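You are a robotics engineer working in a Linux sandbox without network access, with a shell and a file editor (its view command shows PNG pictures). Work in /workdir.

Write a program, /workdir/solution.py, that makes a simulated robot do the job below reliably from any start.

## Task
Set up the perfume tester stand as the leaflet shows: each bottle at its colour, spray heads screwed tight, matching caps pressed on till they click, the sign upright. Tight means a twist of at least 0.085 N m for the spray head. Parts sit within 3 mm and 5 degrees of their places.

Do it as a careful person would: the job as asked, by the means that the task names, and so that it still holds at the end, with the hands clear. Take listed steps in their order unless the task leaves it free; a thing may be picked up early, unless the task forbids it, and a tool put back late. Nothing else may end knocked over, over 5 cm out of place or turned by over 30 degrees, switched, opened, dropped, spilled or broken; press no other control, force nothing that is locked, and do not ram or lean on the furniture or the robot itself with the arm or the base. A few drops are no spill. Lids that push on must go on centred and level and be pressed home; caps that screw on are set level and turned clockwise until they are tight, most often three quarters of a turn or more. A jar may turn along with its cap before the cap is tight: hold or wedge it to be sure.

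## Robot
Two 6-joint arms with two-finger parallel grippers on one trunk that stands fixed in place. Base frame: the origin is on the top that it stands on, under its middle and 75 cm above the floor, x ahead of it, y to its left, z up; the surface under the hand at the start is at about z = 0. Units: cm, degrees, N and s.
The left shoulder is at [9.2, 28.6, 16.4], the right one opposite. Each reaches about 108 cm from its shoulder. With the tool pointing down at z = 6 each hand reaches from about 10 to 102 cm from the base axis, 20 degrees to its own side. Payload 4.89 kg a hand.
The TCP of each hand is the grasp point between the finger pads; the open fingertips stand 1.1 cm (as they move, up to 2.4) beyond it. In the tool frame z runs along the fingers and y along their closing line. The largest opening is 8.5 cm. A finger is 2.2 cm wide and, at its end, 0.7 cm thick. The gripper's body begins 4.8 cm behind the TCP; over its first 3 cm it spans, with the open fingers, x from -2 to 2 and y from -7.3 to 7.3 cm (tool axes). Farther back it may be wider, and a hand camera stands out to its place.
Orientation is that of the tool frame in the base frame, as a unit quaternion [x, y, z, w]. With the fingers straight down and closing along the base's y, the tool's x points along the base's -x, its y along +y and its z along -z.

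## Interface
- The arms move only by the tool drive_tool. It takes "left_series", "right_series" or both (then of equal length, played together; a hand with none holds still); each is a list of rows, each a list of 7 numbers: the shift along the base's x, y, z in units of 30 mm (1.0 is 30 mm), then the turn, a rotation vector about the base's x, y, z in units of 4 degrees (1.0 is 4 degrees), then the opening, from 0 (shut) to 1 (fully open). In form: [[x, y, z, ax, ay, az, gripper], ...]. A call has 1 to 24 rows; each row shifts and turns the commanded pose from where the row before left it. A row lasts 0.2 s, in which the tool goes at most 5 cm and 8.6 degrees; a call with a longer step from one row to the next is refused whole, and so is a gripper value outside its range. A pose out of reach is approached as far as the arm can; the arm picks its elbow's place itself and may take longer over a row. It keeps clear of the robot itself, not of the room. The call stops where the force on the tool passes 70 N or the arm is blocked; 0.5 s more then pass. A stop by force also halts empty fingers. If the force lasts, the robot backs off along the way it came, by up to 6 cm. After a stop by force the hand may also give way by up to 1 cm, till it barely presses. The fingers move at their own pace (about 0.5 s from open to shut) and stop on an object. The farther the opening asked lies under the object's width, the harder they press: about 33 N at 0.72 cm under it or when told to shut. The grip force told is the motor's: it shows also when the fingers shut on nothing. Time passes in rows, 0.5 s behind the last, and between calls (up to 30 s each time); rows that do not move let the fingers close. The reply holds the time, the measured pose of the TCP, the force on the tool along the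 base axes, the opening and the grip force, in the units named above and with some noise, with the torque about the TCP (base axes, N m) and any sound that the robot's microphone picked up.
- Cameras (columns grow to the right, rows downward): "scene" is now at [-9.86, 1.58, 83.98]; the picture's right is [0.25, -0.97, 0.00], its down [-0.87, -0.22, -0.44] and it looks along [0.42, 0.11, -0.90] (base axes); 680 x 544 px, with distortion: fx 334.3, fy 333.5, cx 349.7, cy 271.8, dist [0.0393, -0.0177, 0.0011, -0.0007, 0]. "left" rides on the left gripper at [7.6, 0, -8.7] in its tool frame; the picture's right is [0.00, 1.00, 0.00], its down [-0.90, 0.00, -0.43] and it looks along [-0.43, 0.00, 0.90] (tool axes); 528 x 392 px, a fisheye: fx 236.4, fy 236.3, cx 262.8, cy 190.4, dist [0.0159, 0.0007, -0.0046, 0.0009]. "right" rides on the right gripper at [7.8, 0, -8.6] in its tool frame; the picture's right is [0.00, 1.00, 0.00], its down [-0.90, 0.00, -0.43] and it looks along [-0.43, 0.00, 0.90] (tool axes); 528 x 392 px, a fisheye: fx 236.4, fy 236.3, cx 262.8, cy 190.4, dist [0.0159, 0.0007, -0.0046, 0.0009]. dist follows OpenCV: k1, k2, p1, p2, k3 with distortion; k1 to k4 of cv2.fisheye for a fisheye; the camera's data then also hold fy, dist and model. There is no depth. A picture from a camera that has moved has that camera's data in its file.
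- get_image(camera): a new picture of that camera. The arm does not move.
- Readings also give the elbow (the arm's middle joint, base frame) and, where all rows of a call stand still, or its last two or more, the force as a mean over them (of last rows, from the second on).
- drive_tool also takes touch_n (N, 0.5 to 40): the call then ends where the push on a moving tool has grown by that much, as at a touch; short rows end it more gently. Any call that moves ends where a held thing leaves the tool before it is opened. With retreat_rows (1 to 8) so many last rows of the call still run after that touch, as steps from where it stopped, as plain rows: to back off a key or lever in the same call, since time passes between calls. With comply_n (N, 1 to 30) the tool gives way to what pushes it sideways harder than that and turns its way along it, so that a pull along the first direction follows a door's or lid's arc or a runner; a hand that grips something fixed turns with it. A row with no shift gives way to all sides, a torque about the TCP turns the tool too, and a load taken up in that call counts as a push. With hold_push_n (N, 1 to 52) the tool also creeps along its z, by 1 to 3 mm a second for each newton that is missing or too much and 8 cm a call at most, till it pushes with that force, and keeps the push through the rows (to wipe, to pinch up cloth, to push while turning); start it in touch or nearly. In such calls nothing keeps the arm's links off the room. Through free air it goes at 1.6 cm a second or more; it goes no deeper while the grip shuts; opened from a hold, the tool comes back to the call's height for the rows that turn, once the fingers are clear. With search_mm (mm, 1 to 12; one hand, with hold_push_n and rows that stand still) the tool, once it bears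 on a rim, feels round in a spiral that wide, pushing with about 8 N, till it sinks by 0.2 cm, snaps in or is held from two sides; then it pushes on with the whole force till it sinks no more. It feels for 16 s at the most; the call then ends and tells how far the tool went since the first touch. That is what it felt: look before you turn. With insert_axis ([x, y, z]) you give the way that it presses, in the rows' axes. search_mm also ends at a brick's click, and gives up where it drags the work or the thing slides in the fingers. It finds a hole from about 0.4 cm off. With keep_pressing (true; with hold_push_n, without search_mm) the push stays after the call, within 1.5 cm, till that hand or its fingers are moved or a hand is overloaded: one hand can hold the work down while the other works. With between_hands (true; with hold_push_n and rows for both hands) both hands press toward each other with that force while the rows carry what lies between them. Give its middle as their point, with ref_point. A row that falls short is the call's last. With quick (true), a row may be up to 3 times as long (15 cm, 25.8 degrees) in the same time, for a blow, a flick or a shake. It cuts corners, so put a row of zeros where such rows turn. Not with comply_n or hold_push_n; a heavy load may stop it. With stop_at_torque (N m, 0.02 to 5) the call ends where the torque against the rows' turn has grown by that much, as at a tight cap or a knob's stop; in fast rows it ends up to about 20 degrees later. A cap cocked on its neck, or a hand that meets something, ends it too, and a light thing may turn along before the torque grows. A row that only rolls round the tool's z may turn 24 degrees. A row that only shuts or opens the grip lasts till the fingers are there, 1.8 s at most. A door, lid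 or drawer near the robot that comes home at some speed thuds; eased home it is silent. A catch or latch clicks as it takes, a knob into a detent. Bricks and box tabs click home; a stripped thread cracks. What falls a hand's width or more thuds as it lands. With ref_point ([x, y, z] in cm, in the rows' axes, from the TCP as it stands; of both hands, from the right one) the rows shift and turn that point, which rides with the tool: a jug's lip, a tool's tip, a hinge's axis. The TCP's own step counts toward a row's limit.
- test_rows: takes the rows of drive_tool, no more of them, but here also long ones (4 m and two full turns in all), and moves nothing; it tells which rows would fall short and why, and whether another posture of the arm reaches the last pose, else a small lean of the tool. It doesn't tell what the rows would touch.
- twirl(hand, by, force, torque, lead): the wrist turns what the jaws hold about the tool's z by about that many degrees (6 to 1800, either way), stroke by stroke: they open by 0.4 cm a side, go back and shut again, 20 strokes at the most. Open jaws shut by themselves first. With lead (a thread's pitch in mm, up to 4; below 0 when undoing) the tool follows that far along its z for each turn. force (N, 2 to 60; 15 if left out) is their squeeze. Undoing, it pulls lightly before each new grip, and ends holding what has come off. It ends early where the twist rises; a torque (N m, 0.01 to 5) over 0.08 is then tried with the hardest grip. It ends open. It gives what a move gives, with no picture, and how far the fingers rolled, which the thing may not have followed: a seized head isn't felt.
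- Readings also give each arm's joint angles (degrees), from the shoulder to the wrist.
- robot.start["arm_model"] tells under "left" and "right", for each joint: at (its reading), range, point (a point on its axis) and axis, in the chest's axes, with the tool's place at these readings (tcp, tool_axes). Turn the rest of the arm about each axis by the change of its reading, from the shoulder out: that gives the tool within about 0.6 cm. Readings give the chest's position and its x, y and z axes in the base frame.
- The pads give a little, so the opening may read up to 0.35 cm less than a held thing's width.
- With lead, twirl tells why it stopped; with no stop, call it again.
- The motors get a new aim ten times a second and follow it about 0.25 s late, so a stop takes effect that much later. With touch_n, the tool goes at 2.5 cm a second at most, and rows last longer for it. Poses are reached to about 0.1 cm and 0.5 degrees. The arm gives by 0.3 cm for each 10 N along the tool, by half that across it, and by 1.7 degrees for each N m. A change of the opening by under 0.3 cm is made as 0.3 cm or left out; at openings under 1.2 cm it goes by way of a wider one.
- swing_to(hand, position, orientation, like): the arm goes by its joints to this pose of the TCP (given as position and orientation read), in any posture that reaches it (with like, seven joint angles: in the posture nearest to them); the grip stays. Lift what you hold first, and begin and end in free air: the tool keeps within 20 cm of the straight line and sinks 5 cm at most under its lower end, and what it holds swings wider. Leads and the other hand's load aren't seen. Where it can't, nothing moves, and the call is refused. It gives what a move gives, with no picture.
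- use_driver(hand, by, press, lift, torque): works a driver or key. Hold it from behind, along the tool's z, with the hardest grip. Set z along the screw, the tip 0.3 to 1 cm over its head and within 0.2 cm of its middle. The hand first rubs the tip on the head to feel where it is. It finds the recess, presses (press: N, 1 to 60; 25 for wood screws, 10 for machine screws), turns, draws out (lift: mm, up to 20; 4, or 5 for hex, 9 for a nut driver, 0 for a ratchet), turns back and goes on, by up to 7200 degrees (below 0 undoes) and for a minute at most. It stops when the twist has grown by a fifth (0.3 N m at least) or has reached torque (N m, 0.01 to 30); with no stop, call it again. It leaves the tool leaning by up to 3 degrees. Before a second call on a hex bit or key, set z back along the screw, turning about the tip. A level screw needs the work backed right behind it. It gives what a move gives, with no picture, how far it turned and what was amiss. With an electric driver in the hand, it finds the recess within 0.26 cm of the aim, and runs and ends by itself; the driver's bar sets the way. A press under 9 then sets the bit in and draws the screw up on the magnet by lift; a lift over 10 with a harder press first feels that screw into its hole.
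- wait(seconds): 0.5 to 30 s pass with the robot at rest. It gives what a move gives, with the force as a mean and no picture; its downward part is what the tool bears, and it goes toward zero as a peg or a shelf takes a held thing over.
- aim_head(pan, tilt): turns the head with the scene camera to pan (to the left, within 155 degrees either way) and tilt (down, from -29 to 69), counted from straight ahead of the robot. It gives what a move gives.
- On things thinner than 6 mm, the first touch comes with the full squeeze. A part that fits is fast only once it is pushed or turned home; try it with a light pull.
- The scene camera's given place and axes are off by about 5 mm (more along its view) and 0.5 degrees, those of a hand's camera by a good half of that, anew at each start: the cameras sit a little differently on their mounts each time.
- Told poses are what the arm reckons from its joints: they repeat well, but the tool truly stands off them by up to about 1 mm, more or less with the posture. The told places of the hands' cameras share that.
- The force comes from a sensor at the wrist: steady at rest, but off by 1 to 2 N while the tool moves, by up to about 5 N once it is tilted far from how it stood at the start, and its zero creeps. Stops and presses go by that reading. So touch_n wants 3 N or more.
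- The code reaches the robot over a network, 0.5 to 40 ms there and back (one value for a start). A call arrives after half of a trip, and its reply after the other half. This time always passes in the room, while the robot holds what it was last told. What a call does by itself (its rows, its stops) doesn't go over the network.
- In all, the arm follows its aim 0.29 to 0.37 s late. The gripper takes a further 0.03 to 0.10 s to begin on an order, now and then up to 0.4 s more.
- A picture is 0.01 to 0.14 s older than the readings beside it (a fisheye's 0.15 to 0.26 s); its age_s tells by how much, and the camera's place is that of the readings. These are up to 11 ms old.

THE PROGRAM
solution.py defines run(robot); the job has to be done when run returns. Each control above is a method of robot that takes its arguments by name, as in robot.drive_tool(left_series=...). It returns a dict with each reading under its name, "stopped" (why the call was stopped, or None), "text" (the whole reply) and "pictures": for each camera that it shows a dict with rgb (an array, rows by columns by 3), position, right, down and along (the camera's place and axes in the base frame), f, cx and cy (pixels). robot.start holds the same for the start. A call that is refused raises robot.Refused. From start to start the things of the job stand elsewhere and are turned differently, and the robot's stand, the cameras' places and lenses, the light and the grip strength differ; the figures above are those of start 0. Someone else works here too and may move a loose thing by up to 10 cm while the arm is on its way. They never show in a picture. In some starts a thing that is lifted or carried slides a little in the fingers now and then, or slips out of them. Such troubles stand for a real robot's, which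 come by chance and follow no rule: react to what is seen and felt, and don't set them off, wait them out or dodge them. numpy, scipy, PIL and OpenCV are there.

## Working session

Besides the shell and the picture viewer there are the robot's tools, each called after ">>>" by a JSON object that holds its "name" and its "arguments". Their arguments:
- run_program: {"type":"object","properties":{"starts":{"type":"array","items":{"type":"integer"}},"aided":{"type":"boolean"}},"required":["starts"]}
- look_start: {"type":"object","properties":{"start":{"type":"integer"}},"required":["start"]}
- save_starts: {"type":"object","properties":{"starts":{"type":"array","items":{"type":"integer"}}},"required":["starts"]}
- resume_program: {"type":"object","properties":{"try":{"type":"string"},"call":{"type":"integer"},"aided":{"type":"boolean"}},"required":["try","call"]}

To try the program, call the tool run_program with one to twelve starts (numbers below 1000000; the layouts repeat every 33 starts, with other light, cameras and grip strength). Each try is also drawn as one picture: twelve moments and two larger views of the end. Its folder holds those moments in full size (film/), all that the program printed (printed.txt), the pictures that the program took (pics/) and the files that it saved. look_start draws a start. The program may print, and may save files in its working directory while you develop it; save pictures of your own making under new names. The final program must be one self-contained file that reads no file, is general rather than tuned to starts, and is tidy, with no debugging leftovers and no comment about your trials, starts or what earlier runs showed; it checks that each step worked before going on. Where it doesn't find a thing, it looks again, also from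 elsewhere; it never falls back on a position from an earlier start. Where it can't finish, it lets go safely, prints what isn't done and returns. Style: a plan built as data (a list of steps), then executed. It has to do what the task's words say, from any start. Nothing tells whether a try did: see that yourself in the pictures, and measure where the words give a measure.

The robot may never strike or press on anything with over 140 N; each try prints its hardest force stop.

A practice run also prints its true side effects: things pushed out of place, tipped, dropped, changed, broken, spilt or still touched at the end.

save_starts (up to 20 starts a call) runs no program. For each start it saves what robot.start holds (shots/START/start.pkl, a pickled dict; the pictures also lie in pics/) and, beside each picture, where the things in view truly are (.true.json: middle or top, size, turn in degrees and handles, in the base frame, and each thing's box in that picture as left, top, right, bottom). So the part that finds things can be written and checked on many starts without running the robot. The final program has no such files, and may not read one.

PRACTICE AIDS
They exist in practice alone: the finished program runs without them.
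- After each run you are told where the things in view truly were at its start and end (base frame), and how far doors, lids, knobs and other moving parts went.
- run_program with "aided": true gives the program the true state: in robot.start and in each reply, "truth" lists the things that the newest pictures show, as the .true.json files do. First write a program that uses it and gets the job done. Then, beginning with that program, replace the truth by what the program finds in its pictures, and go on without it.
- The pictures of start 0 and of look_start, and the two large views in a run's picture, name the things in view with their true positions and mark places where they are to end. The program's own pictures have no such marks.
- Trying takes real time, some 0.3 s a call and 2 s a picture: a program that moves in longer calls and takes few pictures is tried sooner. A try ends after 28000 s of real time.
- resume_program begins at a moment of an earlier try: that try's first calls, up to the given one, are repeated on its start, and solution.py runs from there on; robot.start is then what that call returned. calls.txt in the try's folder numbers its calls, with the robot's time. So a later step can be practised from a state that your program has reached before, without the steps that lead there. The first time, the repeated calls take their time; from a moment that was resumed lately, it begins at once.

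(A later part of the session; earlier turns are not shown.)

>>> {"name": "run_program", "arguments": {"starts": [101,108,113,102,109,110,116,119,120,131], "aided": true}}

```text
start 101: the program ran to its end; ended at 778 s after 351 calls; force stops 0; side effects: none; picture: runs/022_start101/film.png
truly, at the start (base frame, cm): tester stand middle [30.4, -9.5, 1.8], turned -95.0 degrees; pink rose tester middle [26.6, 20.6, 4.6], turned -84.0 degrees; yellow lemon tester middle [26.2, 44.9, 1.8], turned -164.0 degrees; blue ocean tester middle [28.0, 13.2, 4.6], turned -90.0 degrees; green mint tester middle [31.0, 31.0, 4.6], turned -145.0 degrees; scent sign middle [40.6, 31.0, 8.3], turned -90.0 degrees; spray head middle [34.2, 44.5, 1.2], turned -24.0 degrees; pink tester cap middle [21.8, 31.4, 2.7], turned -94.0 degrees; spray head middle [31.6, 25.2, 2.0], turned -6.0 degrees; yellow tester cap middle [21.3, 13.2, 2.7], turned -90.0 degrees; spray head middle [34.8, 20.4, 5.0], turned -90.0 degrees; blue tester cap middle [21.1, 42.9, 1.6], turned 18.0 degrees; spray head middle [37.6, 14.7, 2.0], turned 5.0 degrees; green tester cap middle [21.3, 20.4, 2.7], turned -90.0 degrees; perfume bottle trigger middle [66.2, -13.8, 2.9], turned to -0.0 degrees (shut 0.0, open 16.0); perfume spray bottle middle [62.9, -20.7, 2.9], turned 173.0 degrees
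truly, at the end (base frame, cm): tester stand middle [30.4, -9.5, 1.8], turned -95.0 degrees; pink rose tester middle [30.0, 0.2, 5.0], turned -93.0 degrees; yellow lemon tester middle [29.5, -6.2, 5.0], turned 177.0 degrees; blue ocean tester middle [29.0, -12.6, 5.0], turned 175.0 degrees; green mint tester middle [28.3, -18.9, 5.0], turned 175.0 degrees; scent sign middle [40.4, 31.0, 8.3], turned -90.0 degrees; spray head middle [29.5, -6.2, 6.6], turned 167.0 degrees; pink tester cap middle [14.8, 28.1, 1.6], turned -83.0 degrees; spray head middle [31.6, 25.2, 2.0], turned -6.0 degrees; yellow tester cap middle [21.3, 13.2, 2.7], turned -90.0 degrees; spray head middle [30.0, 0.2, 6.6], turned -109.0 degrees; blue tester cap middle [21.1, 42.9, 1.6], turned 18.0 degrees; spray head middle [37.3, 15.2, 2.0], turned 5.0 degrees; green tester cap middle [16.0, -1.1, 1.9], turned -122.0 degrees; tester stand leaflet middle [56.2, 22.1, 13.3], turned -92.0 degrees; folded sweatshirt middle [87.4, 28.6, 13.8], turned -101.0 degrees
truly, parts that move: perfume bottle trigger turns from 0 (shut) to 16 (open) degrees: -0 at the start, -0 to -0 on the way, -0 at the end
seat the green bottle: the green bottle slipped out of the fingers
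seat the green bottle: the green bottle shifted in the fingers
seat the green bottle: the green bottle slipped out of the fingers
seat the blue spray head: the spray head slipped out of the fingers
seat the blue spray head: there is no room to grasp the spray head
seat the blue spray head: there is no room to grasp the spray head
seat the blue spray head: there is no room to grasp the spray head
seat the blue spray head: there is no room to grasp the spray head
seat the blue spray head: there is no room to grasp the spray head
Not done: seat the blue spray head, tighten the blue spray head, seat the green spray head, tighten the green spray head, seat the pink cap, press the pink cap, seat the yellow cap, press the yellow cap, seat the blue cap, press the blue cap, seat the green cap, press the green cap, seat the sign, straighten the sign, check
END t778/w1150

start 108: the program ran to its end; ended at 660 s after 276 calls; force stops 0; side effects: none; picture: runs/022_start108/film.png
truly, at the start (base frame, cm): tester stand middle [28.5, -13.4, 1.8], turned -163.0 degrees; pink rose tester middle [28.0, 20.4, 4.6], turned -90.0 degrees; yellow lemon tester middle [27.2, 33.3, 4.6], turned -173.0 degrees; blue ocean tester middle [29.1, 13.9, 4.6], turned -47.0 degrees; green mint tester middle [28.0, 27.6, 4.6], turned -90.0 degrees; scent sign middle [40.5, 31.0, 8.3], turned -90.0 degrees; spray head middle [37.8, 35.9, 2.0], turned -2.0 degrees; pink tester cap middle [21.6, 26.1, 2.7], turned 72.0 degrees; spray head middle [38.5, 25.4, 2.0], turned -175.0 degrees; yellow tester cap middle [18.9, 11.7, 2.7], turned -62.0 degrees; spray head middle [34.8, 20.4, 5.0], turned -90.0 degrees; blue tester cap middle [21.3, 34.8, 2.7], turned -90.0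 degrees; spray head middle [34.9, 7.9, 1.2], turned 72.0 degrees; green tester cap middle [21.3, 20.4, 2.7], turned -90.0 degrees; perfume bottle trigger middle [66.2, -13.8, 2.9], turned to -0.0 degrees (shut 0.0, open 16.0); tester stand leaflet middle [55.2, 20.6, 13.3], turned -90.0 degrees
truly, at the end (base frame, cm): tester stand middle [28.5, -13.4, 1.8], turned -163.0 degrees; pink rose tester middle [37.3, -9.4, 5.0], turned -72.0 degrees; yellow lemon tester middle [31.2, -11.3, 5.0], turned 109.0 degrees; blue ocean tester middle [25.1, -13.1, 5.0], turned -73.0 degrees; green mint tester middle [19.0, -15.0, 5.0], turned -163.0 degrees; scent sign middle [35.3, -25.0, 2.1], turned -90.0 degrees; spray head middle [16.1, 0.0, 1.2], turned 45.0 degrees; pink tester cap middle [21.6, 26.1, 2.7], turned 72.0 degrees; spray head middle [27.1, 1.1, 1.2], turned 90.0 degrees; yellow tester cap middle [18.9, 11.7, 2.7], turned -62.0 degrees; spray head middle [37.3, -9.4, 6.6], turned -111.0 degrees; blue tester cap middle [21.3, 34.8, 2.7], turned -90.0 degrees; spray head middle [31.2, -11.3, 6.6], turned 0.0 degrees; green tester cap middle [21.3, 20.4, 2.7], turned -90.0 degrees; tester stand leaflet middle [55.2, 20.6, 13.3], turned -90.0 degrees
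truly, parts that move: perfume bottle trigger turns from 0 (shut) to 16 (open) degrees: -0 at the start, -0 to -0 on the way, -0 at the end
seat the blue spray head: the right hand has no clear way
seat the blue spray head: the right hand has no clear way
seat the blue spray head: the right hand has no clear way
seat the blue spray head: the right hand has no clear way
seat the blue spray head: the right hand has no clear way
seat the blue spray head: the right hand has no clear way
Not done: seat the blue spray head, tighten the blue spray head, seat the green spray head, tighten the green spray head, seat the pink cap, press the pink cap, seat the yellow cap, press the yellow cap, seat the blue cap, press the blue cap, seat the green cap, press the green cap, seat the sign, straighten the sign, check
END t660/w1250

start 113: the program ran to its end; ended at 866 s after 329 calls; force stops 0; side effects: none; picture: runs/022_start113/film.png
truly, at the start (base frame, cm): tester stand middle [25.9, -9.4, 1.8], turned 47.0 degrees; pink rose tester middle [28.0, 20.4, 4.6], turned -90.0 degrees; yellow lemon tester middle [28.0, 34.8, 4.6], turned -90.0 degrees; blue ocean tester middle [29.3, 13.9, 4.6], turned 135.0 degrees; green mint tester middle [28.0, 27.6, 4.6], turned -90.0 degrees; scent sign middle [40.5, 31.0, 8.3], turned -90.0 degrees; spray head middle [37.4, 36.9, 2.0], turned 1.0 degrees; pink tester cap middle [21.3, 27.6, 2.7], turned -90.0 degrees; spray head middle [34.8, 27.6, 5.0], turned -90.0 degrees; yellow tester cap middle [19.4, 6.2, 1.6], turned -5.0 degrees; spray head middle [38.4, 19.0, 2.0], turned 162.0 degrees; blue tester cap middle [21.3, 34.8, 2.7], turned -90.0 degrees; spray head middle [38.1, 2.7, 1.2], turned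 92.0 degrees; green tester cap middle [20.4, 19.8, 2.7], turned -88.0 degrees; perfume bottle trigger middle [66.2, -13.8, 2.9], turned to -0.0 degrees (shut 0.0, open 16.0); perfume spray bottle middle [62.9, -20.7, 2.9], turned 173.0 degrees
truly, at the end (base frame, cm): tester stand middle [25.9, -9.4, 1.8], turned 47.0 degrees; pink rose tester middle [20.2, -17.2, 5.0], turned -42.0 degrees; yellow lemon tester middle [24.6, -12.5, 5.0], turned 139.0 degrees; blue ocean tester middle [28.9, -7.9, 5.0], turned 137.0 degrees; green mint tester middle [33.3, -3.1, 5.0], turned -133.0 degrees; scent sign middle [40.5, 31.0, 8.3], turned -90.0 degrees; spray head middle [37.4, 36.9, 2.0], turned 1.0 degrees; pink tester cap middle [21.3, 27.6, 2.7], turned -90.0 degrees; spray head middle [20.2, -17.2, 6.6], turned -148.0 degrees; yellow tester cap middle [19.4, 6.2, 1.6], turned -5.0 degrees; spray head middle [38.4, 19.0, 2.0], turned 161.0 degrees; blue tester cap middle [21.3, 34.8, 2.7], turned -90.0 degrees; spray head middle [24.6, -12.5, 6.6], turned 160.0 degrees; green tester cap middle [20.4, 19.8, 2.7], turned -88.0 degrees; tester stand leaflet middle [55.4, 22.9, 13.3], turned -90.0 degrees; folded sweatshirt middle [87.4, 28.6, 13.8], turned -101.0 degrees
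truly, parts that move: perfume bottle trigger turns from 0 (shut) to 16 (open) degrees: -0 at the start, -0 to -0 on the way, -0 at the end
seat the yellow spray head: the spray head won't go into its place
seat the blue spray head: the fingers met something on their way to the spray head
seat the blue spray head: the fingers met something on their way to the spray head
seat the blue spray head: the fingers met something on their way to the spray head
seat the blue spray head: the fingers met something on their way to the spray head
seat the blue spray head: the fingers met something on their way to the spray head
seat the blue spray head: the fingers met something on their way to the spray head
Not done: seat the blue spray head, tighten the blue spray head, seat the green spray head, tighten the green spray head, seat the pink cap, press the pink cap, seat the yellow cap, press the yellow cap, seat the blue cap, press the blue cap, seat the green cap, press the green cap, seat the sign, straighten the sign, check
END t866/w1307

start 102: the program ran to its end; ended at 1017 s after 360 calls; force stops 0; side effects: none; picture: runs/022_start102/film.png
truly, at the start (base frame, cm): tester stand middle [29.3, -9.6, 1.8], turned -55.0 degrees; pink rose tester middle [28.0, 20.4, 4.6], turned -90.0 degrees; yellow lemon tester middle [28.0, 34.8, 4.6], turned -90.0 degrees; blue ocean tester middle [28.0, 13.2, 4.6], turned -90.0 degrees; green mint tester middle [30.0, 28.8, 4.6], turned 28.0 degrees; scent sign middle [40.5, 31.0, 8.3], turned -90.0 degrees; spray head middle [34.5, 41.2, 1.1], turned -37.0 degrees; pink tester cap middle [21.3, 27.6, 2.7], turned -90.0 degrees; spray head middle [34.8, 27.6, 5.0], turned -90.0 degrees; yellow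 tester cap middle [21.3, 13.2, 2.7], turned -90.0 degrees; spray head middle [37.7, 18.3, 2.0], turned 169.0 degrees; blue tester cap middle [25.3, 40.1, 1.9], turned -107.0 degrees; spray head middle [38.2, 13.5, 2.0], turned 169.0 degrees; green tester cap middle [20.2, 21.8, 2.7], turned 162.0 degrees; tester parts board middle [30.5, 24.0, 2.9], turned -90.0 degrees; tester stand leaflet middle [56.0, 15.0, 13.3], turned -90.0 degrees
truly, at the end (base frame, cm): tester stand middle [29.3, -9.6, 1.8], turned -55.0 degrees; pink rose tester middle [22.9, -2.4, 5.0], turned -145.0 degrees; yellow lemon tester middle [26.6, -7.6, 5.0], turned 125.0 degrees; blue ocean tester middle [30.2, -12.8, 5.0], turned -145.0 degrees; green mint tester middle [33.8, -18.2, 5.0], turned -55.0 degrees; scent sign middle [32.9, -7.0, 9.1], turned -55.0 degrees; pink tester cap middle [22.9, -2.4, 9.3], turned -101.0 degrees; yellow tester cap middle [26.6, -7.6, 9.3], turned -104.0 degrees; blue tester cap middle [30.2, -12.8, 9.3], turned -169.0 degrees; green tester cap middle [33.8, -18.2, 9.3], turned 141.0 degrees; tester stand leaflet middle [56.0, 15.0, 13.3], turned -90.0 degrees; folded sweatshirt middle [87.4, 28.6, 13.8], turned -101.0 degrees
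truly, parts that move: perfume bottle trigger turns from 0 (shut) to 16 (open) degrees: -0 at the start, -0 to -0 on the way, -0 at the end
The tester stand is set up.
END t1017/w1514

start 109: the program ran to its end; ended at 1221 s after 452 calls; force stops 0; side effects: none; picture: runs/022_start109/film.png
truly, at the start (base frame, cm): tester stand middle [28.9, -6.9, 1.8], turned -82.0 degrees; pink rose tester middle [29.8, 22.0, 4.6], turned 5.0 degrees; yellow lemon tester middle [29.6, 45.0, 1.8], turned 16.0 degrees; blue ocean tester middle [28.0, 13.2, 4.6], turned -90.0 degrees; green mint tester middle [28.0, 27.6, 4.6], turned -90.0 degrees; scent sign middle [40.5, 31.0, 8.3], turned -90.0 degrees; spray head middle [38.1, 44.0, 1.2], turned 10.0 degrees; pink tester cap middle [21.3, 27.6, 2.7], turned -90.0 degrees; spray head middle [34.8, 27.6, 5.0], turned -90.0 degrees; yellow tester cap middle [21.3, 13.2, 2.7], turned -90.0 degrees; spray head middle [37.2, 19.3, 2.0], turned 171.0 degrees; blue tester cap middle [24.7, 42.1, 1.6], turned -173.0 degrees; spray head middle [32.4, 14.2, 2.0], turned -9.0 degrees; green tester cap middle [24.6, 21.3, 2.7], turned 167.0 degrees; tester stand leaflet middle [55.1, 16.6, 13.3], turned -92.0 degrees; perfume bottle trigger middle [66.2, -13.8, 2.9], turned to -0.0 degrees (shut 0.0, open 16.0)
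truly, at the end (base frame, cm): tester stand middle [28.9, -6.9, 1.8], turned -82.0 degrees; pink rose tester middle [26.3, 2.4, 5.0], turned 9.0 degrees; yellow lemon tester middle [27.3, -4.0, 5.0], turned 98.0 degrees; blue ocean tester middle [28.2, -10.3, 5.0], turned -172.0 degrees; green mint tester middle [29.1, -16.6, 5.0], turned -172.0 degrees; scent sign middle [33.1, -6.3, 9.1], turned -82.0 degrees; pink tester cap middle [26.3, 2.4, 9.3], turned -141.0 degrees; yellow tester cap middle [27.3, -4.0, 9.3], turned -110.0 degrees; blue tester cap middle [28.2, -10.3, 9.3], turned -26.0 degrees; green tester cap middle [29.1, -16.6, 9.3], turned 141.0 degrees; tester stand leaflet middle [55.1, 16.6, 13.3], turned -92.0 degrees; folded sweatshirt middle [87.4, 28.6, 13.8], turned -101.0 degrees
truly, parts that move: perfume bottle trigger turns from 0 (shut) to 16 (open) degrees: -0 at the start, -0 to -0 on the way, -0 at the end
seat the green spray head: the spray head isn't where it was
The tester stand is set up.
END t1221/w1775

start 110: the program ran to its end; ended at 839 s after 373 calls; force stops 0; side effects: none; picture: runs/022_start110/film.png
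truly, at the start (base frame, cm): tester stand middle [29.8, -13.9, 1.8], turned 5.0 degrees; pink rose tester middle [28.0, 20.4, 4.6], turned -90.0 degrees; yellow lemon tester middle [28.0, 34.8, 4.6], turned -90.0 degrees; blue ocean tester middle [27.8, 7.7, 3.8], turned -90.0 degrees; green mint tester middle [28.0, 27.6, 4.6], turned -90.0 degrees; scent sign middle [40.5, 31.0, 8.3], turned -90.0 degrees; spray head middle [34.8, 34.8, 5.0], turned -90.0 degrees; pink tester cap middle [21.3, 27.6, 2.7], turned -90.0 degrees; spray head middle [37.5, 28.0, 2.0], turned -175.0 degrees; yellow tester cap middle [21.3, 13.2, 2.7], turned -90.0 degrees; spray head middle [37.6, 20.9, 2.0], turned 158.0 degrees; blue tester cap middle [21.3, 34.8, 2.7], turned -90.0 degrees; spray head middle [37.6, 6.4, 1.1], turned -144.0 degrees; green tester cap middle [21.3, 20.4, 2.7], turned -90.0 degrees; perfume bottle trigger middle [66.2, -13.8, 2.9], turned to -0.0 degrees (shut 0.0, open 16.0); tester stand leaflet middle [55.9, 18.9, 13.3], turned -90.0 degrees
truly, at the end (base frame, cm): tester stand middle [29.8, -13.9, 1.8], turned 5.0 degrees; pink rose tester middle [20.3, -15.8, 5.0], turned -174.0 degrees; yellow lemon tester middle [26.7, -15.3, 5.0], turned -174.0 degrees; blue ocean tester middle [33.1, -14.9, 5.0], turned -86.0 degrees; green mint tester middle [39.4, -14.3, 5.0], turned -85.0 degrees; scent sign middle [42.8, -29.8, 2.6], turned 168.0 degrees; spray head middle [20.3, -15.8, 6.6], turned -165.0 degrees; pink tester cap middle [21.3, 27.6, 2.7], turned -90.0 degrees; spray head middle [25.0, -0.3, 1.2], turned 91.0 degrees; yellow tester cap middle [21.3, 13.2, 2.7], turned -90.0 degrees; spray head middle [15.9, 0.0, 1.2], turned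 0.0 degrees; blue tester cap middle [21.3, 34.8, 2.7], turned -90.0 degrees; spray head middle [26.7, -15.3, 6.6], turned -53.0 degrees; green tester cap middle [21.3, 20.4, 2.7], turned -90.0 degrees; tester stand leaflet middle [55.9, 18.9, 13.3], turned -90.0 degrees; folded sweatshirt middle [87.4, 28.6, 13.8], turned -101.0 degrees
truly, parts that move: perfume bottle trigger turns from 0 (shut) to 16 (open) degrees: -0 at the start, -0 to -0 on the way, -0 at the end
seat the pink bottle: the pink bottle is nowhere to be seen
seat the pink bottle: the pink bottle is nowhere to be seen
seat the blue spray head: the fingers shut to 1.7 cm on the spray head
seat the blue spray head: the right hand has no clear way
seat the blue spray head: the right hand has no clear way
seat the blue spray head: the right hand has no clear way
seat the blue spray head: the right hand has no clear way
seat the blue spray head: the right hand has no clear way
Not done: seat the blue spray head, tighten the blue spray head, seat the green spray head, tighten the green spray head, seat the pink cap, press the pink cap, seat the yellow cap, press the yellow cap, seat the blue cap, press the blue cap, seat the green cap, press the green cap, seat the sign, straighten the sign, check
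END t839/w1340

start 116: the program ran to its end; ended at 571 s after 241 calls; force stops 0; side effects: none; picture: runs/022_start116/film.png
truly, at the start (base frame, cm): tester stand middle [31.7, -8.1, 1.8], turned -52.0 degrees; pink rose tester middle [28.0, 20.4, 4.6], turned -90.0 degrees; yellow lemon tester middle [28.3, 44.6, 1.8], turned -169.0 degrees; blue ocean tester middle [28.0, 11.5, 4.6], turned 159.0 degrees; green mint tester middle [25.6, 27.2, 4.6], turned -25.0 degrees; scent sign middle [40.5, 31.0, 8.3], turned -90.0 degrees; spray head middle [36.0, 40.3, 1.2], turned -149.0 degrees; pink tester cap middle [21.7, 34.0, 2.7], turned 6.0 degrees; spray head middle [36.5, 30.6, 5.0], turned 146.0 degrees; yellow tester cap middle [19.1, 13.6, 2.7], turned -1.0 degrees; spray head middle [34.8, 20.4, 5.0], turned -90.0 degrees; blue tester cap middle [21.2, 43.0, 1.6], turned 163.0 degrees; spray head middle [37.5, 13.6, 2.0], turned -176.0 degrees; green tester cap middle [21.3, 20.4, 2.7], turned -90.0 degrees; tester stand leaflet middle [56.0, 15.0, 13.3], turned -90.0 degrees; perfume bottle trigger middle [66.2, -13.8, 2.9], turned to -0.0 degrees (shut 0.0, open 16.0)
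truly, at the end (base frame, cm): tester stand middle [31.7, -8.1, 1.8], turned -52.0 degrees; pink rose tester middle [24.9, -1.2, 5.0], turned -141.0 degrees; yellow lemon tester middle [28.8, -6.3, 5.0], turned -51.0 degrees; blue ocean tester middle [32.6, -11.4, 5.0], turned 127.0 degrees; green mint tester middle [36.5, -16.4, 5.0], turned -53.0 degrees; scent sign middle [40.5, 31.0, 8.3], turned -90.0 degrees; spray head middle [37.1, 47.5, 1.2], turned -44.0 degrees; pink tester cap middle [21.7, 34.0, 2.7], turned 6.0 degrees; spray head middle [28.8, -6.3, 6.6], turned 96.0 degrees; yellow tester cap middle [19.1, 13.6, 2.7], turned -1.0 degrees; spray head middle [24.9, -1.2, 6.6], turned -125.0 degrees; blue tester cap middle [21.2, 43.0, 1.6], turned 163.0 degrees; spray head middle [37.5, 13.6, 2.0], turned -176.0 degrees; green tester cap middle [21.3, 20.4, 2.7], turned -90.0 degrees; tester stand leaflet middle [56.0, 15.0, 13.3], turned -90.0 degrees; folded sweatshirt middle [87.4, 28.6, 13.8], turned -101.0 degrees
truly, parts that move: perfume bottle trigger turns from 0 (shut) to 16 (open) degrees: -0 at the start, -0 to -0 on the way, -0 at the end
seat the blue spray head: the fingers shut to 0.0 cm on the spray head
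seat the blue spray head: there is no room to grasp the spray head
seat the blue spray head: there is no room to grasp the spray head
seat the blue spray head: there is no room to grasp the spray head
seat the blue spray head: there is no room to grasp the spray head
seat the blue spray head: there is no room to grasp the spray head
Not done: seat the blue spray head, tighten the blue spray head, seat the green spray head, tighten the green spray head, seat the pink cap, press the pink cap, seat the yellow cap, press the yellow cap, seat the blue cap, press the blue cap, seat the green cap, press the green cap, seat the sign, straighten the sign, check
END t571/w882

start 119: the program ran to its end; ended at 1217 s after 501 calls; force stops 1, the hardest at 70 N; side effects: none; picture: runs/022_start119/film.png
truly, at the start (base frame, cm): tester stand middle [26.2, -9.7, 1.8], turned 162.0 degrees; pink rose tester middle [27.6, 20.4, 4.6], turned -88.0 degrees; yellow lemon tester middle [25.9, 44.5, 1.8], turned -159.0 degrees; blue ocean tester middle [27.9, 13.2, 4.6], turned -88.0 degrees; green mint tester middle [27.3, 27.6, 4.6], turned -88.0 degrees; scent sign middle [39.6, 31.5, 8.3], turned -88.0 degrees; spray head middle [36.4, 36.2, 2.0], turned 166.0 degrees; pink tester cap middle [20.6, 27.3, 2.7], turned -88.0 degrees; spray head middle [34.1, 27.8, 5.0], turned -88.0 degrees; yellow tester cap middle [21.4, 9.8, 2.7], turned -30.0 degrees; spray head middle [36.9, 22.1, 2.0], turned 12.0 degrees; blue tester cap middle [20.7, 32.4, 2.7], turned -76.0 degrees; spray head middle [35.9, 6.2, 1.2], turned 89.0 degrees; green tester cap middle [20.9, 20.1, 2.7], turned -88.0 degrees; tester stand leaflet middle [55.2, 18.4, 13.3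], turned -91.0 degrees; perfume bottle trigger middle [66.2, -13.8, 2.9], turned to -0.0 degrees (shut 0.0, open 16.0)
truly, at the end (base frame, cm): tester stand middle [26.2, -9.6, 1.8], turned 162.0 degrees; pink rose tester middle [35.7, -11.4, 5.0], turned -107.0 degrees; yellow lemon tester middle [29.6, -9.5, 5.0], turned -18.0 degrees; blue ocean tester middle [23.5, -7.5, 5.0], turned -106.0 degrees; green mint tester middle [17.4, -5.6, 5.0], turned -107.0 degrees; scent sign middle [40.7, 31.7, 8.3], turned -87.0 degrees; pink tester cap middle [35.7, -11.4, 9.3], turned -76.0 degrees; yellow tester cap middle [29.6, -9.5, 9.3], turned -29.0 degrees; blue tester cap middle [23.5, -7.5, 9.3], turned -91.0 degrees; green tester cap middle [17.4, -5.6, 9.3], turned -123.0 degrees; tester stand leaflet middle [55.2, 18.4, 13.3], turned -91.0 degrees; folded sweatshirt middle [87.4, 28.6, 13.8], turned -101.0 degrees
truly, parts that move: perfume bottle trigger turns from 0 (shut) to 16 (open) degrees: -0 at the start, -0 to -0 on the way, -0 at the end
seat the pink bottle: the pink bottle slipped out of the fingers
seat the green spray head: the fingers shut to 1.7 cm on the spray head
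seat the sign: the fingers met something on their way to the sign
seat the sign: there is no room to grasp the sign
seat the sign: there is no room to grasp the sign
seat the sign: there is no room to grasp the sign
seat the sign: there is no room to grasp the sign
seat the sign: there is no room to grasp the sign
Not done: seat the sign, straighten the sign, check
END t1217/w1834

start 120: the program ran to its end; ended at 1455 s after 559 calls; force stops 0; side effects: none; picture: runs/022_start120/film.png
truly, at the start (base frame, cm): tester stand middle [29.5, -11.6, 1.8], turned -93.0 degrees; pink rose tester middle [28.0, 20.4, 4.6], turned -90.0 degrees; yellow lemon tester middle [28.0, 34.8, 4.6], turned -90.0 degrees; blue ocean tester middle [28.0, 13.2, 4.6], turned -90.0 degrees; green mint tester middle [28.0, 27.6, 4.6], turned -90.0 degrees; scent sign middle [40.5, 31.0, 8.3], turned -90.0 degrees; spray head middle [30.3, 43.3, 1.2], turned -66.0 degrees; pink tester cap middle [21.3, 27.6, 2.7], turned -90.0 degrees; spray head middle [38.1, 30.5, 2.0], turned -15.0 degrees; yellow tester cap middle [21.3, 13.2, 2.7], turned -90.0 degrees; spray head middle [31.8, 18.2, 2.0], turned 11.0 degrees; blue tester cap middle [22.3, 33.9, 2.7], turned -2.0 degrees; spray head middle [38.8, 14.0, 2.0], turned 139.0 degrees; green tester cap middle [22.9, 18.5, 2.7], turned -104.0 degrees; perfume bottle trigger middle [66.2, -13.8, 2.9], turned to -0.0 degrees (shut 0.0, open 16.0); tester stand leaflet middle [56.2, 17.8, 13.3], turned -91.0 degrees
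truly, at the end (base frame, cm): tester stand middle [29.5, -11.6, 1.8], turned -93.0 degrees; pink rose tester middle [28.8, -2.0, 5.0], turned -93.0 degrees; yellow lemon tester middle [28.5, -8.4, 5.0], turned 88.0 degrees; blue ocean tester middle [28.2, -14.8, 5.0], turned 178.0 degrees; green mint tester middle [27.9, -21.2, 5.0], turned 177.0 degrees; scent sign middle [34.2, -11.8, 9.1], turned -93.0 degrees; pink tester cap middle [28.8, -2.0, 9.3], turned -125.0 degrees; yellow tester cap middle [28.5, -8.4, 9.3], turned -71.0 degrees; blue tester cap middle [28.2, -14.8, 9.3], turned -71.0 degrees; green tester cap middle [27.9, -21.2, 9.3], turned -140.0 degrees; tester stand leaflet middle [56.2, 17.8, 13.3], turned -91.0 degrees; folded sweatshirt middle [87.4, 28.6, 13.8], turned -101.0 degrees
truly, parts that move: perfume bottle trigger turns from 0 (shut) to 16 (open) degrees: -0 at the start, -0 to -0 on the way, -0 at the end
seat the pink spray head: the stand isn't where it was
seat the green spray head: the fingers shut to 1.7 cm on the spray head
seat the green spray head: there is no room to grasp the spray head
seat the blue cap: the blue cap isn't where it was
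The tester stand is set up.
END t1455/w2145

start 131: the program ran to its end; ended at 1305 s after 507 calls; force stops 0; side effects: none; picture: runs/022_start131/film.png
truly, at the start (base frame, cm): tester stand middle [25.7, -9.1, 1.8], turned 132.0 degrees; pink rose tester middle [28.0, 20.4, 4.6], turned -90.0 degrees; yellow lemon tester middle [31.9, 41.2, 4.1], turned -38.0 degrees; blue ocean tester middle [29.1, 14.3, 4.6], turned -72.0 degrees; green mint tester middle [28.1, 33.2, 4.6], turned -178.0 degrees; scent sign middle [40.5, 31.0, 8.3], turned -90.0 degrees; spray head middle [37.6, 37.8, 2.7], turned -172.0 degrees; pink tester cap middle [21.3, 27.6, 2.7], turned -90.0 degrees; spray head middle [34.8, 27.6, 5.0], turned -90.0 degrees; yellow tester cap middle [21.3, 13.2, 2.7], turned -90.0 degrees; spray head middle [37.8, 21.1, 2.0], turned 161.0 degrees; blue tester cap middle [22.1, 37.8, 2.7], turned 102.0 degrees; spray head middle [38.5, 13.9, 2.0], turned 142.0 degrees; green tester cap middle [21.3, 20.4, 2.7], turned -90.0 degrees; tester stand leaflet middle [55.3, 14.7, 13.3], turned -87.0 degrees; perfume bottle trigger middle [66.2, -13.8, 2.9], turned to -0.0 degrees (shut 0.0, open 16.0)
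truly, at the end (base frame, cm): tester stand middle [25.7, -9.1, 1.8], turned 132.0 degrees; pink rose tester middle [33.0, -15.5, 5.0], turned -48.0 degrees; yellow lemon tester middle [28.7, -10.7, 5.0], turned -139.0 degrees; blue ocean tester middle [24.4, -5.9, 5.0], turned -138.0 degrees; green mint tester middle [20.2, -1.1, 5.0], turned 132.0 degrees; scent sign middle [22.6, -11.8, 9.1], turned 132.0 degrees; pink tester cap middle [33.0, -15.5, 9.3], turned -130.0 degrees; yellow tester cap middle [28.7, -10.7, 9.3], turned -100.0 degrees; blue tester cap middle [24.4, -5.9, 9.3], turned -118.0 degrees; green tester cap middle [20.2, -1.1, 9.3], turned -111.0 degrees; tester stand leaflet middle [55.3, 14.7, 13.3], turned -87.0 degrees; folded sweatshirt middle [87.4, 28.6, 13.8], turned -101.0 degrees
truly, parts that move: perfume bottle trigger turns from 0 (shut) to 16 (open) degrees: -0 at the start, -0 to -0 on the way, -0 at the end
seat the yellow spray head: the spray head slipped out of the fingers
seat the blue spray head: the fingers shut to 2.2 cm on the spray head
seat the blue spray head: the fingers shut to 2.3 cm on the spray head
seat the green spray head: the right hand has no clear way
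The tester stand is set up.
END t1304/w1850
```

```bash
cd /workdir; wc -l src/*; ls runs | tail -12; python dev/summ.py 022 2>&1 | head -80
```

```text
   86 src/p1_geometry.py
  232 src/p2_shapes.py
  192 src/p3_views.py
  197 src/p4_finding.py
  148 src/p5_arm.py
  126 src/p6_hand.py
  299 src/p7_scene.py
  144 src/p8_planner.py
  388 src/p9_job.py
 1812 total
021_start0
021_start3
022_start101
022_start102
022_start108
022_start109
022_start110
022_start113
022_start116
022_start119
022_start120
022_start131
022_start101 takes 17 searches 1 turned [700, 759] lean  low []
     v13 yellow bottle d[-0.23, 0.05, 0.18] r[0.0, 0.1, 0.1] s0.50 e[-0.01, 0.17, 0.11]
     v17 yellow bottle d[0.02, -0.06, 1.4] r[-0.0, -0.3, -0.0] s0.62 e[-0.03, 0.0, 0.23]
     v39 green bottle d[-0.49, -0.01, 0.28] r[-0.0, 0.5, -0.0] s0.46 e[-0.04, -0.13, -0.41]
     v48 spray head d[-0.01, -0.07, -0.02] r[-0.0, 0.1, -0.2] s0.57 e[-0.04, -0.06, -0.3]
     v59 green cap d[-0.01, -0.05, -0.0] r[0.0, -0.1, 0.0] s0.36 e[-0.05, 0.05, 0.08]
022_start102 takes 20 searches 5 turned [691, 667, 675, 675] lean 0.68 0.25 0.39 low ['v34 stand 0.35']
     v22 spray head d[0.03, 0.03, 0.07] r[-0.0, -0.0, 0.1] s0.27 e[0.08, -0.01, 0.01]
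     v29 spray head d[0.0, -0.07, 0.0] r[-0.0, -0.1, -0.2] s0.49 e[0.05, -0.0, -0.27]
     v32 spray head d[-0.02, 0.0, 0.23] r[-0.0, -0.0, -0.0] s0.32 e[0.05, -0.01, -0.24]
     v34 spray head d[0.0, -0.08, 0.01] r[-0.0, -0.0, -0.2] s0.44 e[0.09, 0.01, -0.27]
022_start108 takes 12 searches 0 turned [691, 678] lean  low []
     v22 spray head d[-0.07, 0.04, -0.13] r[0.0, -0.0, -0.2] s0.37 e[0.05, -0.16, 0.05]
     v31 spray head d[0.04, -0.03, 0.11] r[0.0, -0.0, -0.2] s0.39 e[0.0, 0.07, -0.01]
     v33 spray head d[-0.05, 0.04, 0.21] r[-0.0, -0.0, 0.1] s0.44 e[-0.06, -0.21, -0.11]
022_start109 takes 24 searches 4 turned [681, 691, 691, 675] lean 0.29 0.71 0.05 0.11 0.16 0.61 0.14 0.08 0.22 low ['v35 spray head 0.13']
     v28 spray head d[-0.77, -0.04, 0.47] r[-0.0, -0.2, -0.1] s0.48 e[-0.13, 0.02, -1.02]
     v57 blue cap d[-0.36, 0.0, 0.57] r[0.0, -0.3, 0.0] s0.49 e[-0.05, -0.02, -0.75]
     v65 sign d[0.0, 0.03, 0.0] r[0.3, 0.0, -0.0] s0.42 e[-0.09, -0.07, 0.54]
022_start110 takes 13 searches 2 turned [700, 668] lean  low []
     v45 yellow bottle d[-0.12, -0.07, 0.43] r[-0.0, 0.4, -0.1] s0.64 e[0.02, -0.08, 0.11]
     v54 spray head d[0.1, 0.07, 0.22] r[0.0, -0.4, -0.0] s0.55 e[-0.17, -0.03, -0.07]
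     v56 spray head d[-0.24, -0.03, 0.21] r[-0.0, -0.1, -0.0] s0.54 e[0.02, -0.08, -0.22]
     v71 spray head d[0.1, 0.04, 0.21] r[-0.0, -0.0, 0.2] s0.40 e[-0.09, 0.02, -0.12]
022_start113 takes 10 searches 4 turned [686, 655] lean  low []
     v24 spray head d[-0.25, 0.05, 0.18] r[0.0, -0.1, 0.1] s0.56 e[-0.05, 0.21, -0.31]
     v25 spray head d[0.01, 0.02, 0.02] r[0.0, -0.0, 0.0] s0.55 e[-0.14, 0.26, -0.25]
     v26 spray head d[0.01, 0.01, 0.03] r[-0.0, -0.1, -0.0] s0.54 e[-0.11, 0.18, -0.29]
     v27 spray head d[0.0, -0.01, -0.0] r[-0.0, 0.0, -0.0] s0.54 e[-0.14, 0.24, -0.29]
     v28 spray head d[0.0, 0.01, -0.0] r[-0.0, -0.0, -0.0] s0.54 e[-0.06, 0.23, -0.31]
     v36 spray head d[0.01, 0.02, -0.0] r[0.0, -0.1, 0.0] s0.60 e[0.14, -0.28, -0.33]
022_start116 takes 11 searches 1 turned [691, 691] lean  low []
     v13 yellow bottle d[-0.42, 0.06, 0.38] r[0.0, 0.2, 0.1] s0.47 e[-0.04, -0.06, -0.33]
022_start119 takes 24 searches 1 turned [695, 671, 671, 668] lean  low ['v74 sign 0.47']
     v20 pink bottle d[0.08, -0.02, 0.45] r[0.0, -0.2, -0.1] s0.72 e[-0.02, -0.04, 0.06]
     v40 spray head d[0.02, -0.03, 0.03] r[0.0, -0.0, -0.2] s0.36 e[-0.02, -0.11, -0.15]
     v58 sign d[-0.0, -0.02, 0.0] r[-0.2, 0.0, -0.1] s0.59 e[0.01, -0.4, -0.05]
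022_start120 takes 26 searches 2 turned [681, 681, 653, 665] lean 0.49 0.74 0.19 0.32 0.19 0.58 0.59 0.71 0.21 0.52 0.72 0.16 low ['v21 stand 0.33', 'v38 stand 0.38', 'v39 stand 0.41', 'v87 blue cap 0.00']
     v21 spray head d[-0.24, 0.03, 0.2] r[0.0, -0.1, 0.1] s0.61 e[-0.01, 0.08, -0.34]
     v29 spray head d[-0.01, -0.03, -0.07] r[-0.0, 0.1, -0.0] s0.58 e[0.02, -0.31, -0.03]
     v47 spray head d[-0.06, 0.03, -0.2] r[-0.0, -0.0, 0.1] s0.36 e[-0.14, 0.09, 0.22]
022_start131 takes 24 searches 4 turned [700, 675, 671, 672] lean 0.09 0.66 0.01 0.27 0.39 0.07 0.36 0.37 0.63 0.42 0.38 0.64 low []
     v32 spray head d[-0.27, -0.04, 0.13] r[-0.0, 0.0, -0.0] s0.52 e[0.04, -0.12, -0.26]
     v53 spray head d[-0.27, -0.04, 0.13] r[-0.0, 0.1, -0.1] s0.53 e[-0.01, -0.1, -0.26]
```

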